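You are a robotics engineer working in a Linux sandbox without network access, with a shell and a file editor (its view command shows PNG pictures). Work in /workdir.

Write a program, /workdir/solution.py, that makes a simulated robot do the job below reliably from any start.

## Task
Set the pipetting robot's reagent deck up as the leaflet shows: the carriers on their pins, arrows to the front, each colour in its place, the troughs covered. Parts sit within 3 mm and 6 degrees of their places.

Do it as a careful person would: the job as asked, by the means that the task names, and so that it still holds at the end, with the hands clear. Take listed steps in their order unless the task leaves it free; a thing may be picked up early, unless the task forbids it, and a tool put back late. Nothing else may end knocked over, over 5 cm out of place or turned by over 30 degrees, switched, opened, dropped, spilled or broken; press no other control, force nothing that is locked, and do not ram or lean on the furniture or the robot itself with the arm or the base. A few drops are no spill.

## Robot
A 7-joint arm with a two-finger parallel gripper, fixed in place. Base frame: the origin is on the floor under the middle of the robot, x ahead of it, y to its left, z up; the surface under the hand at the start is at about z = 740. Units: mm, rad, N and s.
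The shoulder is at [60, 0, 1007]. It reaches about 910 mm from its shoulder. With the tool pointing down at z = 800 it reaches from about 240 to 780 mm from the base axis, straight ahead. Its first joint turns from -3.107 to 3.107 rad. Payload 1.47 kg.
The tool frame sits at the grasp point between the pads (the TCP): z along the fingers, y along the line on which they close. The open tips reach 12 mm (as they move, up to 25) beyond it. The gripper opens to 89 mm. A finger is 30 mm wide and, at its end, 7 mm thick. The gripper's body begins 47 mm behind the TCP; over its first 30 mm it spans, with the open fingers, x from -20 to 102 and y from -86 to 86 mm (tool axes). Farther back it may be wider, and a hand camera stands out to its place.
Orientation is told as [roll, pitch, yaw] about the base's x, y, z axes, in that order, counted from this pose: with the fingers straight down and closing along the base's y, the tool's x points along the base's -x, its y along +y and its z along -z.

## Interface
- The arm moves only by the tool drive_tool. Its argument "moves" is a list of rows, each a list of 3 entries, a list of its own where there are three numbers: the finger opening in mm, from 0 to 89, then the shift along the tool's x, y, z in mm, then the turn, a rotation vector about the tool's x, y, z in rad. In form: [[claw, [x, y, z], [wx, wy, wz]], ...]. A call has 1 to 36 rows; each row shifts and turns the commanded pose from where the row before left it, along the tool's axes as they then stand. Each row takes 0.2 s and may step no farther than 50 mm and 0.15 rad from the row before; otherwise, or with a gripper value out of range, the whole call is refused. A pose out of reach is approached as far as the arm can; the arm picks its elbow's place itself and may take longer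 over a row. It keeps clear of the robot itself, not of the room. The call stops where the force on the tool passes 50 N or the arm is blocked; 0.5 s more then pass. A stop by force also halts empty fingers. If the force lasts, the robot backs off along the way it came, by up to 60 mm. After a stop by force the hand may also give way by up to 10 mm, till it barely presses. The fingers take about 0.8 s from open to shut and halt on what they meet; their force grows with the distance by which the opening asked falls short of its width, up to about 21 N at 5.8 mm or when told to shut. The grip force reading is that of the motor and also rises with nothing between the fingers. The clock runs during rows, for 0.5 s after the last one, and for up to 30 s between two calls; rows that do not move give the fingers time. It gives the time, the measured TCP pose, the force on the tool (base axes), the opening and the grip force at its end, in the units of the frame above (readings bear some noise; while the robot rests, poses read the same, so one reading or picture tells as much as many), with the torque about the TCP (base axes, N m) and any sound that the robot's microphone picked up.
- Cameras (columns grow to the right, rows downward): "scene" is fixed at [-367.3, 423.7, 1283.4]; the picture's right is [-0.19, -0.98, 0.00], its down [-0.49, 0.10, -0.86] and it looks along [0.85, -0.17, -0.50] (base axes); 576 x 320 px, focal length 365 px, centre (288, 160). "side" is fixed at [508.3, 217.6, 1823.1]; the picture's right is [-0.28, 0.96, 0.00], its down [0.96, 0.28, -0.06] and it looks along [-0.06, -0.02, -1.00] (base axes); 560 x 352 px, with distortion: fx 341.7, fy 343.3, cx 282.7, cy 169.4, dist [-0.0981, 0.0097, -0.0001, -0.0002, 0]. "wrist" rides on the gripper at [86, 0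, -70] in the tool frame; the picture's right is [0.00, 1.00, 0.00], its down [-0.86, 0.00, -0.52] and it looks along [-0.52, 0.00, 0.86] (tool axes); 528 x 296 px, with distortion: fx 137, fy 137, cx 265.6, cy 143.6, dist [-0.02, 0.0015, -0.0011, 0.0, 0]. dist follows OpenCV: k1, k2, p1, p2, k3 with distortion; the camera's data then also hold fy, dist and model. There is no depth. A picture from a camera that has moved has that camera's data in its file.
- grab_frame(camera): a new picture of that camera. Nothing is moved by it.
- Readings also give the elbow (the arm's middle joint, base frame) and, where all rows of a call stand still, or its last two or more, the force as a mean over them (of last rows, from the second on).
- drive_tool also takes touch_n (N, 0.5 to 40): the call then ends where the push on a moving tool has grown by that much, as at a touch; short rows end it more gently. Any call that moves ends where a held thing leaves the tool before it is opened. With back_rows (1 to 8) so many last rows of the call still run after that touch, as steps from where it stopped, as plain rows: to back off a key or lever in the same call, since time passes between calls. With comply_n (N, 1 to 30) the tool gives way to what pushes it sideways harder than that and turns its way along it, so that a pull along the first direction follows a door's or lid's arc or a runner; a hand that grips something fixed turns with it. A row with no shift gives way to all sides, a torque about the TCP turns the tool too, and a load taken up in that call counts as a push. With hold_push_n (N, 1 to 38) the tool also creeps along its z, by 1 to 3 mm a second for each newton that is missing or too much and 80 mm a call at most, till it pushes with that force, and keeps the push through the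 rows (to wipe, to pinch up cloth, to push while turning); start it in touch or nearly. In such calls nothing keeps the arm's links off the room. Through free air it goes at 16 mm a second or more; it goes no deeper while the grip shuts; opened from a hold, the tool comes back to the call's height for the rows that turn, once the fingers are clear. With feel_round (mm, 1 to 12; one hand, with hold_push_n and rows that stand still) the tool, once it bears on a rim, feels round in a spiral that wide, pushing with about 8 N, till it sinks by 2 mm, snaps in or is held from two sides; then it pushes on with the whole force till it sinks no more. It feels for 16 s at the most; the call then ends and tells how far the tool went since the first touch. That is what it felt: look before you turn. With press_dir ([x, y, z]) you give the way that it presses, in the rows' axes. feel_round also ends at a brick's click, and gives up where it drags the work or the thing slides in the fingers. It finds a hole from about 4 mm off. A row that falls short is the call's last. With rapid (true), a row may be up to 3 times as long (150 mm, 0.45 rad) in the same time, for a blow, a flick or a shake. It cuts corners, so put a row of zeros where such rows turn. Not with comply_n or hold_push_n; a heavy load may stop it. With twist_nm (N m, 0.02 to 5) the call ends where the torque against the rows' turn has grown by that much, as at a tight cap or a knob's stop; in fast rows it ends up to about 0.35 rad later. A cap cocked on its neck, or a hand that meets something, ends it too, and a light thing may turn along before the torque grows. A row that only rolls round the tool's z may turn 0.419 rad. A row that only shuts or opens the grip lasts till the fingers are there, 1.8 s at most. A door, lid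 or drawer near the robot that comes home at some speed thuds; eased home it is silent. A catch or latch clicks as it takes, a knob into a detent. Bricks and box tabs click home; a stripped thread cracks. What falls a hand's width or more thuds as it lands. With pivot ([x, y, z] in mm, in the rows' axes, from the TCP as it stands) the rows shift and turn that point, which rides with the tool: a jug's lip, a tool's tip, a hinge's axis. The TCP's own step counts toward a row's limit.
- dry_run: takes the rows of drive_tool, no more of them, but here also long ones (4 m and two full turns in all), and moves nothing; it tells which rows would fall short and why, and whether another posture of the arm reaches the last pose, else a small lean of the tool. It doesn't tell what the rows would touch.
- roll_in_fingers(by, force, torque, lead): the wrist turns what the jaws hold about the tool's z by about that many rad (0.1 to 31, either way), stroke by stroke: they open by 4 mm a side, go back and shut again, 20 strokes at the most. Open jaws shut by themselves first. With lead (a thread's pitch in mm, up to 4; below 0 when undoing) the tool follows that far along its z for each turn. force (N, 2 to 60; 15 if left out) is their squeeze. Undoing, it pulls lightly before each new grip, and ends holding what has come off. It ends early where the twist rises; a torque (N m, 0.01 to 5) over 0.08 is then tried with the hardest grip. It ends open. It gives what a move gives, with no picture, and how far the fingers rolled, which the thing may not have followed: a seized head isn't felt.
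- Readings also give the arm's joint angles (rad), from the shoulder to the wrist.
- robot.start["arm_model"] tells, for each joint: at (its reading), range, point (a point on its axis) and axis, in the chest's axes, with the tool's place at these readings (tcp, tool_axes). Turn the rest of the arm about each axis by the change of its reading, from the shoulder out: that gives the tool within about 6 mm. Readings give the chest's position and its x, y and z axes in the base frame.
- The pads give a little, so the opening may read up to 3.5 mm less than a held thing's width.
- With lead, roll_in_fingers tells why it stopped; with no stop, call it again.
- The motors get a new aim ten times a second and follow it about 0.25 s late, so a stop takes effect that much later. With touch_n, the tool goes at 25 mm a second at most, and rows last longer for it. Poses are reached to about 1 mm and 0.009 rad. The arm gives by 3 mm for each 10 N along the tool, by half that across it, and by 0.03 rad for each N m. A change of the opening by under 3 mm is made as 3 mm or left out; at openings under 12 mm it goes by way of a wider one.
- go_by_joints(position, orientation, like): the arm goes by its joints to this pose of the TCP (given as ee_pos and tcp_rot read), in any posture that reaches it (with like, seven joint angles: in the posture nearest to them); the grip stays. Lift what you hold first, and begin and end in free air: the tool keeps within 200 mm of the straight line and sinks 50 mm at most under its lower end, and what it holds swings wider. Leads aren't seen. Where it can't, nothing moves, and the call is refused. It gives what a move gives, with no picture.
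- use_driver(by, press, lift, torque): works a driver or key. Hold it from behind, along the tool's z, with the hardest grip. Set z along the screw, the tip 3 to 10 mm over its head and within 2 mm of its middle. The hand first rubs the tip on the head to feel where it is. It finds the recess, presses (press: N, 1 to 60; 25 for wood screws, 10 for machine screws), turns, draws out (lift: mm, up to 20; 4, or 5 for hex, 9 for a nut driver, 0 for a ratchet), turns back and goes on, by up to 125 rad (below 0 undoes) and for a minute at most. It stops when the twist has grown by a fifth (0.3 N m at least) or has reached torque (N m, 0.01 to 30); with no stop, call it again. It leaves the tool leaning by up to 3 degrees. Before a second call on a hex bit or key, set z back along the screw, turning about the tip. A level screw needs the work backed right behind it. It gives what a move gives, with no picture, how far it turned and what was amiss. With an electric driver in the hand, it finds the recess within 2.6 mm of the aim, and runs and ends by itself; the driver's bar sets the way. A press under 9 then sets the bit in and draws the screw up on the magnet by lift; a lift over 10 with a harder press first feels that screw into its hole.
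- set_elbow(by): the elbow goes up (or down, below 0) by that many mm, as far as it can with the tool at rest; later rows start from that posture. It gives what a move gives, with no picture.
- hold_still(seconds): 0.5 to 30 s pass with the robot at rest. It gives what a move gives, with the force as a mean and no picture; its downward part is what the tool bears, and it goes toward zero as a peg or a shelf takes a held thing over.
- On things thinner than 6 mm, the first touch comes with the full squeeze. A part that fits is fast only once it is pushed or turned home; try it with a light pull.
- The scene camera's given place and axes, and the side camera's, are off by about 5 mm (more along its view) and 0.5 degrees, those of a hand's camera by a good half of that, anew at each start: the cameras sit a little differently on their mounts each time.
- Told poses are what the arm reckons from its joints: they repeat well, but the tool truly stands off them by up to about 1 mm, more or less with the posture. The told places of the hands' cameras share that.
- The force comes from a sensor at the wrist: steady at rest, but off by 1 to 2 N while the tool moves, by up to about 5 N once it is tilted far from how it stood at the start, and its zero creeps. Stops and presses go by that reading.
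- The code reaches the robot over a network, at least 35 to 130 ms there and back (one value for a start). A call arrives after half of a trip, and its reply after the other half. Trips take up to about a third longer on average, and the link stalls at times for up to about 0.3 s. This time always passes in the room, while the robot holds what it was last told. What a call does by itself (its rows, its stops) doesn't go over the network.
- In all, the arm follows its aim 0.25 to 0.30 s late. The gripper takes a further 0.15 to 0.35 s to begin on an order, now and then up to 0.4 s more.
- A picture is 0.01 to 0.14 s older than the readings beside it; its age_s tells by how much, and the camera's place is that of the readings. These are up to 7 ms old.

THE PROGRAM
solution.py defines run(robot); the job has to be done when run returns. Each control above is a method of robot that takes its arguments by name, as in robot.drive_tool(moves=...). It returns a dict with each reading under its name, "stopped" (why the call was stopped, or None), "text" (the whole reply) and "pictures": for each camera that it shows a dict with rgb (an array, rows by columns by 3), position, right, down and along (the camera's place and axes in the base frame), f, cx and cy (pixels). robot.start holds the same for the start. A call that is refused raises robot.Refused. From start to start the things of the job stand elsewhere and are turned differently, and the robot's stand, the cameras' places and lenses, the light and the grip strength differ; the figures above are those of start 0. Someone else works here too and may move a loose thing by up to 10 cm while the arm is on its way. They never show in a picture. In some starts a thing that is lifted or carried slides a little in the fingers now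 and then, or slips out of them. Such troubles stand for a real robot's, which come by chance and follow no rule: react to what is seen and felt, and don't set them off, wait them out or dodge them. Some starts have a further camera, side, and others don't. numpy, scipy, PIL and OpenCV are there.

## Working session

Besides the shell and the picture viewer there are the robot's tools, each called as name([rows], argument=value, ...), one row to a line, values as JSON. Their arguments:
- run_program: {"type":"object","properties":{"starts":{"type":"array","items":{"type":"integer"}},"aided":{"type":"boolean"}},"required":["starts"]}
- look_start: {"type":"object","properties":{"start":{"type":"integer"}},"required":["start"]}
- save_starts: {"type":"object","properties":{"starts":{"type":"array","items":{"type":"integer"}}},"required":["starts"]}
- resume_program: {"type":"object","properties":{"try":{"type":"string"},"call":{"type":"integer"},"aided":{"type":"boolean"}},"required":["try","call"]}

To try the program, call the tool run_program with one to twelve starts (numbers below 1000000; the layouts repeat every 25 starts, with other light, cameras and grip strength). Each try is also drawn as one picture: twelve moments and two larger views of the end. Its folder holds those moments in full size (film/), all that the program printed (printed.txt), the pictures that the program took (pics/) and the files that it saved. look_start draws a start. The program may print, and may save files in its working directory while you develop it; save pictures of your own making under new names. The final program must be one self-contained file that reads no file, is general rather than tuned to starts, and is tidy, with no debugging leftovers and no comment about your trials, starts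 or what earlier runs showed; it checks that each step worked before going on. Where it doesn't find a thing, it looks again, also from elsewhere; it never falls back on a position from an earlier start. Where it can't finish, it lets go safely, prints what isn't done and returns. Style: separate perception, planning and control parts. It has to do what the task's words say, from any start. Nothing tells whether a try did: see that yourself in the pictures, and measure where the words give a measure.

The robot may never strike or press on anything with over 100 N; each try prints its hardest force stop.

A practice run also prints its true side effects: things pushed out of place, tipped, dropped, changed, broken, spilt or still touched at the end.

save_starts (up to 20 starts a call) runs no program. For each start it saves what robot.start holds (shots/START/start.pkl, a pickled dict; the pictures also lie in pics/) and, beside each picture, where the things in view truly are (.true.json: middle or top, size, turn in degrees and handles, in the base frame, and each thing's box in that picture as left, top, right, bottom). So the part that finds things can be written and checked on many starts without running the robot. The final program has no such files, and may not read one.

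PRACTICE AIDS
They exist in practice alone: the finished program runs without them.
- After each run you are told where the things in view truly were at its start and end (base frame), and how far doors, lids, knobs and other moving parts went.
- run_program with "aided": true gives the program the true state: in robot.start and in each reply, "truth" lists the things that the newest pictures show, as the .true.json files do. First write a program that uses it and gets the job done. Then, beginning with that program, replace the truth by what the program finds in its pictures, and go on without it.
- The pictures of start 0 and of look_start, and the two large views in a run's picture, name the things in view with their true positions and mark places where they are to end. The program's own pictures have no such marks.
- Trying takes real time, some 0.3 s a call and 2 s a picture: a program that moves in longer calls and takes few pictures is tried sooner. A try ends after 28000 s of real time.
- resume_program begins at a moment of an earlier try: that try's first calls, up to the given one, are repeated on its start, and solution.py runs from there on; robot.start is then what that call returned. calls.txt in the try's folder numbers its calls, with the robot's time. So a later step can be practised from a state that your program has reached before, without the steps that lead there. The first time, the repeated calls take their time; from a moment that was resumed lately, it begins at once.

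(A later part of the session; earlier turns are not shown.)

```bash
cd /workdir && ls && wc -l src/*.py && cat build.sh && cat src/a_head.py src/b_geom.py src/c_kit.py
```

```text
build.sh
c22.pkl
cal.pkl
col.pkl
col.py
ds.py
dv.py
exlib.py
k1.py
lf.py
lib.py
m1.py
m2.py
meas.py
note.py
o1.txt
o2.txt
p1.py
pics
r1.py
r2.py
runs
shots
solution.py
src
start0
t1.py
t2.py
t3.py
t4.py
t5.py
t6.py
t7.py
t8.py
t9.py
tab.py
v
   18 src/a_head.py
  124 src/b_geom.py
  233 src/c_kit.py
   85 src/d_body.py
  470 src/e_perception.py
  281 src/f_planning.py
   65 src/g_control.py
 1276 total
#!/bin/bash
# ./build.sh [extra dev file] -> solution.py ; ./build.sh lib -> lib.py
cd /workdir
if [ "$1" = lib ]; then cat src/*.py note.py > lib.py; else cat src/*.py $1 > solution.py; fi
"""Set up the pipetting robot's reagent deck as its leaflet shows.

The hand camera is calibrated on the deck plate and surveys the bench.  Then each
part in turn is looked at closely, gripped, measured again in the fingers, lowered
into its place under force watch and checked.  A part that lies on its side, upside
down or at the edge of reach is first set down on a free spot and gripped anew.

Sections: geometry, the kit, the robot's body, perception, planning, control, the job.
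Units are mm, rad and N.  Poses are 4 x 4 matrices in the robot's base frame.
"""
import itertools
from dataclasses import dataclass
from functools import cache, cached_property

import cv2
import numpy as np
from scipy.spatial.transform import Rotation


# ======================================================================== geometry

X, Y, Z = np.eye(3)


def pose(place=(0, 0, 0), turn=(0, 0, 0)):
    """The pose with this origin and this rotation (a vector or a matrix)."""
    turn = np.asarray(turn, float)
    out = np.eye(4)
    out[:3, :3] = turn if turn.ndim == 2 else cv2.Rodrigues(turn)[0]
    out[:3, 3] = place
    return out


def poses(places, turns):
    """A stack of poses from rows of origins and rotation matrices."""
    out = np.tile(np.eye(4), (len(turns), 1, 1))
    out[:, :3, :3], out[:, :3, 3] = turns, places
    return out


def matrices(vectors):
    return Rotation.from_rotvec(vectors).as_matrix()


def spin(vector):
    return pose(turn=vector)


def inverse(T):
    return pose(-T[:3, :3].T @ T[:3, 3], T[:3, :3].T)


def carry(T, points):
    """Points of a frame as they lie outside it; a stack of poses gives a stack of results."""
    points = np.asarray(points, float)
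    origin = T[..., :3, 3] if points.ndim == 1 or T.ndim == 2 else T[:, None, :3, 3]
    return points @ np.swapaxes(T[..., :3, :3], -1, -2) + origin


def shifted(T, by):
    return pose(by) @ T


def turn_between(A, B):
    """The rotation vector, in the base's axes, that turns pose A into pose B."""
    return Rotation.from_matrix(B[:3, :3] @ A[:3, :3].T).as_rotvec()


def blend(A, B, share):
    turn = spin(share * turn_between(A, B))[:3, :3]
    return pose(A[:3, 3] + share * (B[:3, 3] - A[:3, 3]), turn @ A[:3, :3])


def norm(vectors):
    return np.linalg.norm(vectors, axis=-1)


def unit(vectors):
    return vectors / (norm(vectors)[..., None] + 1e-12)


def distance(A, B):
    return norm(A[:3, 3] - B[:3, 3])


def wrap(angle):
    return (angle + np.pi) % (2 * np.pi) - np.pi


def tilt(T):
    """The angle between a pose's z axis and the vertical."""
    return np.arccos(np.clip(T[2, 2], -1, 1))


class Solid:
    """A box, or a cylinder about its own z, with the given half sizes."""

    def __init__(self, frame, half, is_round=False):
        self.frame, self.half, self.is_round = frame, np.asarray(half, float), is_round
        self.radius = norm(self.half)

    @classmethod
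    def between(cls, xs, ys, zs, is_round=False):
        spans = np.array([xs, ys, zs], float)
        return cls(pose(spans.mean(1)), abs(spans[:, 1] - spans[:, 0]) / 2, is_round)

    def moved(self, T):
        return Solid(T @ self.frame, self.half, self.is_round)

    def local(self, points):
        return (points - self.frame[:3, 3]) @ self.frame[:3, :3]

    def gap(self, points):
        """The signed distance of points from the surface."""
        q = abs(self.local(points))
        if self.is_round:
            q = np.stack([norm(q[..., :2]), q[..., 2]], -1) - self.half[1:]
        else:
            q = q - self.half
        return norm(np.maximum(q, 0)) + np.minimum(q.max(-1), 0)

    def crossing(self, starts, ends, margin=0.0):
        """At which share of the way each line enters the solid, grown by the margin; inf if never."""
        start, half = self.local(starts), self.half + margin
        ray = self.local(ends) - start + 1e-9
        low, high = (-half - start) / ray, (half - start) / ray
        enter, leave = np.minimum(low, high).max(-1), np.maximum(low, high).min(-1)
        if self.is_round:
            a, b, c = ((u[..., :2] * v[..., :2]).sum(-1) for u, v in ((ray, ray), (ray, start), (start, start)))
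            root = np.sqrt(np.maximum(b * b - a * (c - half[0] ** 2), 0))
            enter, leave = np.maximum(enter, (-b - root) / a), np.minimum(leave, (-b + root) / a)
        return np.where((enter < leave) & (leave > 0), enter, np.inf)

    def surface(self, step):
        """Points that cover the surface, about a step apart."""
        ticks = [np.linspace(-1, 1, int(np.ceil(2 * h / step)) + 1) for h in self.half]
        grid = np.stack(np.meshgrid(*ticks), -1).reshape(-1, 3)
        grid = grid[abs(grid).max(1) == 1]
        if self.is_round:
            grid[:, :2] = unit(grid[:, :2]) * abs(grid[:, :2]).max(1, keepdims=True)
        return carry(self.frame, grid * self.half)



# ========================================================================= the kit

TABLE = 740.0                        # the bench top in the base frame
BOARD, PLATE = 8.0, 22.5             # the tops of the kit's board and deck plate above the bench
LANES, PIN = (-82, 0, 82), 76.5      # the pins stand at these x, and at y = -PIN and +PIN
CARRIER, POCKET = 20.0, 15.0         # a carrier's height and the depth of its pockets


def outline(width, length=None, corner=0.0, at=(0, 0)):
    """An anticlockwise rectangle with rounded corners; without a length, a circle."""
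    if length is None:
        length, corner = width, width / 2
    angles = (np.arange(24 if corner else 4) + 0.5) * np.pi / (12 if corner else 2)
    out = np.stack([np.cos(angles), np.sin(angles)], 1)
    return at + np.sign(out) * (np.array([width, length]) / 2 - corner) + 1.004 * corner * out


def at_height(points, z):
    return np.column_stack([points, np.broadcast_to(z, len(points))])


def between(low, high, step):
    """The middles of equal stretches, each about a step long."""
    count = max(1, round((high - low) / step))
    return low + (np.arange(count) + 0.5) * (high - low) / count


def walk(polygon, step):
    """Evenly spaced points round a polygon, and its direction at each."""
    sides = np.roll(polygon, -1, 0) - polygon
    ends = np.cumsum(norm(sides))
    way = between(0, ends[-1], min(step, ends[-1] / 6))
    side = np.searchsorted(ends, way)
    along = unit(sides[side])
    return polygon[side] + sides[side] - (ends[side] - way)[:, None] * along, along


def is_within(polygon, points):
    contour = polygon.astype(np.float32)
    return np.array([cv2.pointPolygonTest(contour, tuple(p[:2]), False) > 0 for p in points], bool)


class Shape:
    """A thing's solids, visible edges and coloured skin.  Its origin is the middle of its foot.

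    An edge row holds a point, a direction and the normals of the two faces that meet there.
    A skin row holds a point and a normal.
    """

    def __init__(self, step):
        self.step, self.solids, self.skin = step, [], {}
        self.edges = np.zeros((0, 4, 3))

    def add_edges(self, *columns):
        self.edges = np.vstack([self.edges, np.stack(np.broadcast_arrays(*columns), 1)])

    def add_skin(self, colour, points, normals):
        rows = np.stack(np.broadcast_arrays(points, normals), 1)
        self.skin[colour] = np.vstack([self.skin.get(colour, rows[:0]), rows])

    def prism(self, polygon, bottom, top, colour, rims=(-1, 1)):
        """Add an upright prism; rims names its visible ends, -1 below and 1 above."""
        (x0, y0), (x1, y1) = polygon.min(0), polygon.max(0)
        is_round = len(polygon) > 4 and np.ptp(norm(polygon - polygon.mean(0))) < 0.01
        self.solids.append(Solid.between((x0, x1), (y0, y1), (bottom, top), is_round))
        points, along = walk(polygon, self.step)
        along = at_height(along, 0)
        grid = np.array(list(itertools.product(between(x0, x1, self.step), between(y0, y1, self.step))))
        for colour_below, rows in self.skin.items():
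            self.skin[colour_below] = rows[~(is_within(polygon, rows[:, 0]) & (rows[:, 0, 2] == bottom))]
        for side in rims:
            z = top if side > 0 else bottom
            self.add_edges(at_height(points, z), along, side * Z, np.cross(along, Z))
            self.add_skin(colour, at_height(grid[is_within(polygon, grid)], z), side * Z)
        walls = np.cross(at_height(unit(np.roll(polygon, -1, 0) - polygon), 0), Z)
        for z in between(bottom, top, self.step):
            self.add_edges(at_height(polygon, z), Z, walls, np.roll(walls, 1, 0))
            self.add_skin(colour, at_height(points, z), np.cross(along, Z))
        return self

    def mark(self, polygon, z, side=1, colour=None):
        """Draw an outline on an upper or lower face: a hole's rim or a printed sign."""
        points, along = walk(polygon, self.step)
        self.add_edges(at_height(points, z), at_height(along, 0), side * Z, side * Z)
        for name, rows in self.skin.items():
            self.skin[name] = rows[~(is_within(polygon, rows[:, 0]) & (rows[:, 0, 2] == z))]
        if colour:
            self.add_skin(colour, at_height([polygon.mean(0)], z), side * Z)
        return self

    def moved(self, T):
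        out = Shape(self.step)
        out.solids = [solid.moved(T) for solid in self.solids]
        out.edges = self.edges @ T[:3, :3].T
        out.edges[:, 0] += T[:3, 3]
        for colour, rows in self.skin.items():
            out.add_skin(colour, carry(T, rows[:, 0]), rows[:, 1] @ T[:3, :3].T)
        return out

    @cached_property
    def holds(self):
        """The solids by which the thing may be gripped."""
        return self.solids[:1]

    @cached_property
    def hull(self):
        return np.vstack([solid.surface(self.step) for solid in self.solids])

    @cached_property
    def corners(self):
        """Few points that still tell where the shape touches the ground."""
        return np.vstack([solid.surface(max(12, self.size.max() / 8)) for solid in self.solids])

    @cached_property
    def size(self):
        return np.ptp(self.hull, axis=0)

    @cached_property
    def middle(self):
        return self.hull.min(0) + self.size / 2


def carrier_shape(width, colour, ink, pockets):
    shape = Shape(6).prism(outline(width, 174, 4), 0, CARRIER, colour)
    for y, bore in ((-PIN, 6.7), (PIN, 9.7)):
        shape.mark(outline(bore, at=(0, y)), CARRIER).mark(outline(bore, at=(0, y)), 0, -1)
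    for x in (-11, 11):
        shape.mark(np.array([(x - 4.5, -75.3), (x, -84), (x + 4.5, -75.3)]), CARRIER, colour=ink)
    for pocket in pockets:
        shape.mark(pocket, CARRIER)
    return shape


def trough_shape(colour):
    return Shape(5).prism(outline(28, 58), 0, 40, colour).mark(outline(22, 52), 40)


def lid_shape():
    shape = Shape(4).prism(outline(21, 51), 0, 7, "orange", rims=(-1,))
    shape.prism(outline(28, 58), 7, 10, "orange").prism(outline(12, 26), 10, 23, "orange", rims=(1,))
    shape.holds = shape.solids[1:]
    return shape


def vial_shape(colour):
    shape = Shape(4).prism(outline(14.4), 0, 2, colour, rims=(-1,))
    shape.prism(outline(16), 2, 23, colour, rims=()).prism(outline(16.2), 23, 33, "white")
    shape.prism(outline(16), 33, 47, colour, rims=()).prism(outline(17.6), 47, 59, colour, rims=(1,))
    shape.holds = [Solid.between((-8.8, 8.8), (-8.8, 8.8), (2, 59), True)]
    return shape


def rack_shape():
    shape = Shape(5).prism(outline(44, 58), 0, 36, "purple").mark(outline(36, 54), 36)
    shape.edges = Shape(5).prism(outline(44, 58), 0, 36, "purple").edges
    shape.solids.append(Solid.between((-17, 17), (-26, 26), (36, 46)))
    return shape


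def cup_shape():
    return Shape(5).prism(outline(38), 0, 54, "grey").mark(outline(33.2), 54)


def deck_shape(with_board):
    """The deck plate with its pins and the storage rack beside it; y runs toward the back."""
    shape = Shape(12)
    if with_board:
        shape.prism(outline(820, 270, at=(0, -15)), 0, BOARD, "board", rims=(1,))
    shape.prism(outline(250, 200), BOARD, PLATE - 0.5, "plate", rims=(1,))
    shape.prism(outline(170, 34, 4, at=(249, -110)), BOARD, 24, "white", rims=(1,))
    for x in (181.5, 226.5, 271.5, 316.5):
        shape.mark(outline(17, at=(x, -110)), 24)
    shape.solids += [Solid.between((x - 4, x + 4), (y - 4, y + 4), (BOARD, 35), True)
                     for x in LANES for y in (-PIN, PIN)]
    return shape


def leaflet_shape():
    """A sheet that leans back on a strut; the origin is the middle of its lower edge."""
    shape = Shape(10).prism(outline(420, 297, at=(0, 148.5)), -2, 0, "white", rims=(1,))
    shape = shape.moved(pose((0, 0, 2), X * np.radians(62)))
    shape.solids += [Solid.between((-210, 210), (0, 193), (0, 3))]
    return shape


UPRIGHT, UPSIDE_DOWN = np.eye(4), spin(Y * np.pi)
ON_SIDE, ON_END = [spin(Y * np.pi / 2), spin(-Y * np.pi / 2)], [spin(X * np.pi / 2), spin(-X * np.pi / 2)]


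@dataclass(eq=False)
class Part:
    """A loose part, and its place: on the deck or on the part that bears it."""
    name: str
    shape: Shape
    colour: str
    seat: tuple                     # where its foot belongs, in the frame of what bears it
    bearer: "Part" = None
    symmetry: int = 2               # how many turns about its z axis look alike; 0 if round
    pose: np.ndarray = None         # where it was last seen or put

    @property
    def stances(self):
        """The ways in which it can lie on a level top."""
        if self.symmetry == 0:
            return [UPRIGHT, UPSIDE_DOWN, ON_END[0]]
        return [UPRIGHT, UPSIDE_DOWN] + ON_SIDE[::self.symmetry] + ON_END[::self.symmetry]

    @property
    def solids(self):
        return [solid.moved(self.pose) for solid in self.shape.solids]


def leaflet_steps():
    """The parts in the order of the leaflet's steps, each with its place."""
    floor = CARRIER - POCKET
    troughs = {"white": -35, "brown": 35}
    vials = {"red": -54, "yellow": -18, "green": 18, "blue": 54}
    rack_y, cup_y = -34, 40
    kinds = [("trough carrier", 40, "black", "white", [outline(29.3, 59.3, at=(0, y)) for y in troughs.values()]),
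             ("vial carrier", 34, "white", "ink", [outline(17, at=(0, y)) for y in vials.values()]),
             ("tip carrier", 56, "teal", "white", [outline(45.3, 59.3, at=(0, rack_y)), outline(39, at=(0, cup_y))])]
    carriers = [Part(name, carrier_shape(width, colour, ink, pockets), colour, (x, 0, PLATE), None, 1)
                for x, (name, width, colour, ink, pockets) in zip(LANES, kinds)]
    troughs = [Part(f"{colour} trough", trough_shape(colour), colour, (0, y, floor), carriers[0])
               for colour, y in troughs.items()]
    lids = [Part(f"lid of the {trough.name}", lid_shape(), "orange", (0, 0, 33), trough) for trough in troughs]
    vials = [Part(f"{colour} vial", vial_shape(colour), colour, (0, y, floor), carriers[1], 0)
             for colour, y in vials.items()]
    return carriers + troughs + lids + vials + [
        Part("used tip cup", cup_shape(), "grey", (0, cup_y, floor), carriers[2], 0),
        Part("tip rack", rack_shape(), "purple", (0, rack_y, floor), carriers[2])]
```

```bash
cd /workdir && cat src/d_body.py src/g_control.py
```

```text
# ================================================================ the robot's body

FULL_OPENING = 89.0
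FINGERS_DOWN = np.diag([-1.0, 1.0, -1.0])


def tip_reach(opening):
    """How far the fingertips stand out beyond the TCP; they swing on 55 mm links."""
    return np.sqrt(55.0 ** 2 - (opening / 2 - 9) ** 2) - 30


def finger_solids(opening):
    face, tip = opening / 2, tip_reach(opening)
    links = [(15.5, 0, 8, tip - 18, tip), (15.5, 0, 13, tip - 36, tip - 18),
             (15.5, 2, 23, tip - 52, tip - 36), (11, 0, 42, -95, tip - 50)]
    return [Solid.between((-x, x), (side * (face + y0), side * (face + y1)), (z0, z1))
            for side in (-1, 1) for x, y0, y1, z0, z1 in links]


HAND_SOLIDS = [Solid.between((-22, 22), (-53, 53), (-77, -45)),
               Solid.between((-60, 38), (-53, 53), (-150, -77)),
               Solid.between((-46, 46), (-46, 46), (-380, -150), True)]
CAMERA_SOLIDS = [Solid.between((72, 120), (-16, 16), (-106, -58)),
                 Solid.between((38, 80), (-8, 8), (-132, -80))]


def tool_pose(place, heading, lean=0.0):
    """Fingers down with the camera toward the heading, then leant about the closing line.

    A lean above zero brings the fingertips toward the camera's side.
    """
    return pose(place, (spin(Z * (heading + np.pi)) @ pose(turn=FINGERS_DOWN) @ spin(Y * lean))[:3, :3])


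class Kinematics:
    """The arm in its plain posture: elbow up, in the plane of shoulder and wrist."""

    FREE, SPARE = [0, 1, 3, 4, 5, 6], np.array([0.1] * 6 + [0.2])

    def __init__(self, start):
        model = start["arm_model"]
        chest = pose(start["chest position"], np.transpose(start["chest axes"]))
        self.at, self.limits = np.array(model["at"]), np.array(model["range"])
        self.points = carry(chest, model["point"])
        self.axes = unit(np.array(model["axis"]) @ chest[:3, :3].T)
        self.tool = chest @ pose(model["tcp"], np.transpose(model["tool_axes"]))
        self.shoulder = self.points[0]

    def forward(self, joints):
        """Tool poses, and the joints' points and axes, for rows of joint angles."""
        T = np.tile(np.eye(4), (len(joints), 1, 1))
        points, axes = [], []
        for point, axis, angle in zip(self.points, self.axes, (joints - self.at).T):
            points.append(T[:, :3, :3] @ point + T[:, :3, 3])
            axes.append(T[:, :3, :3] @ axis)
            link = np.tile(np.eye(4), (len(joints), 1, 1))
            link[:, :3, :3] = Rotation.from_rotvec(angle[:, None] * axis).as_matrix()
            link[:, :3, 3] = point - link[:, :3, :3] @ point
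            T = T @ link
        return T @ self.tool, np.stack(points, 1), np.stack(axes, 1)

    def solve(self, goals):
        """Joint angles for tool poses, and whether each is reached with room to spare."""
        goals = np.asarray(goals)
        wrist = goals[:, :3, 3] - 250 * goals[:, :3, 2] - self.shoulder
        bearing = np.arctan2(wrist[:, 1], wrist[:, 0])
        closing = np.arctan2(-goals[:, 0, 1], goals[:, 1, 1])
        joints = np.tile([0, 0.1, 0, 2.0, 0, 1.1, 0], (len(goals), 1))
        joints[:, 0], joints[:, 6] = bearing, wrap(bearing - closing - np.pi)
        for _ in range(25):
            T, points, axes = self.forward(joints)
            turn = Rotation.from_matrix(goals[:, :3, :3] @ T[:, :3, :3].transpose(0, 2, 1))
            miss = np.hstack([(goals - T)[:, :3, 3] / 300, turn.as_rotvec()])
            if abs(miss).max() < 1e-3:
                break
            slope = np.dstack([np.cross(axes, T[:, None, :3, 3] - points) / 300, axes])[:, self.FREE]
            step = np.linalg.solve(slope @ slope.transpose(0, 2, 1) + 2e-3 * np.eye(6),
                                   slope @ miss[..., None])[..., 0]
            joints[:, self.FREE] += step / np.maximum(1, abs(step).max(1, keepdims=True) / 0.5)
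        joints[:, 6] = wrap(joints[:, 6])
        inside = (joints > self.limits[:, 0] + self.SPARE) & (joints < self.limits[:, 1] - self.SPARE)
        bent = joints[:, 3] > 0.65
        return joints, (abs(miss).max(1) < 5e-3) & inside.all(1) & bent


# ========================================================================= control

class Arm:
    """Moves the tool along straight lines and keeps track of the commanded pose."""

    def __init__(self, robot):
        self.robot, self.reading = robot, robot.start
        self.claw, self.aim = FULL_OPENING, self.pose

    @property
    def pose(self):
        turn = Rotation.from_euler("xyz", self.reading["tcp_rot"]).as_matrix()
        return pose(self.reading["ee_pos"], turn @ FINGERS_DOWN)

    @property
    def opening(self):
        return self.reading["gripper_width"]

    @property
    def joints(self):
        return np.array(self.reading["joint angles"])

    def follow(self, path, step=40.0, **guard):
        """Go through the poses of a path; tell whether the last one was reached."""
        poses = [self.aim]
        for goal in path:
            start = poses[-1]
            count = int(max(distance(start, goal) / step, norm(turn_between(start, goal)) / 0.13)) + 1
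            poses += [blend(start, goal, (i + 1) / count) for i in range(count)]
        poses.append(poses[-1])
        for first in range(0, len(poses) - 1, 36):
            if not self._drive(poses[first:first + 37], guard):
                return False
        return True

    def _drive(self, poses, guard):
        steps = [inverse(a) @ b for a, b in zip(poses, poses[1:])]
        rows = [[self.claw, s[:3, 3].tolist(), turn_between(np.eye(4), s).tolist()] for s in steps]
        self.reading = self.robot.drive_tool(moves=rows, **guard)
        now, goal = self.pose, poses[-1]
        arrived = (self.reading["stopped"] is None and distance(now, goal) < 4
                   and norm(turn_between(now, goal)) < 0.03)
        trust = min(1.0, 0.25 + distance(poses[0], goal) / 300) if arrived else 1.0
        self.aim = blend(goal, now, trust)
        return arrived

    def set_opening(self, opening):
        self.claw = float(np.clip(opening, 0, FULL_OPENING))
        self.reading = self.robot.drive_tool(moves=[[self.claw, [0, 0, 0], [0, 0, 0]]] * 3)

    def take_posture(self, goal, joints):
        """Go to a pose by the joints, in the posture nearest to the given one."""
        angles = Rotation.from_matrix(goal[:3, :3] @ FINGERS_DOWN).as_euler("xyz")
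        try:
            self.reading = self.robot.go_by_joints(
                position=goal[:3, 3].tolist(), orientation=angles.tolist(), like=joints.tolist())
        except self.robot.Refused:
            return False
        self.aim = self.pose
        return True

    def picture(self, camera="wrist"):
        return self.robot.grab_frame(camera=camera)["pictures"][camera]
```

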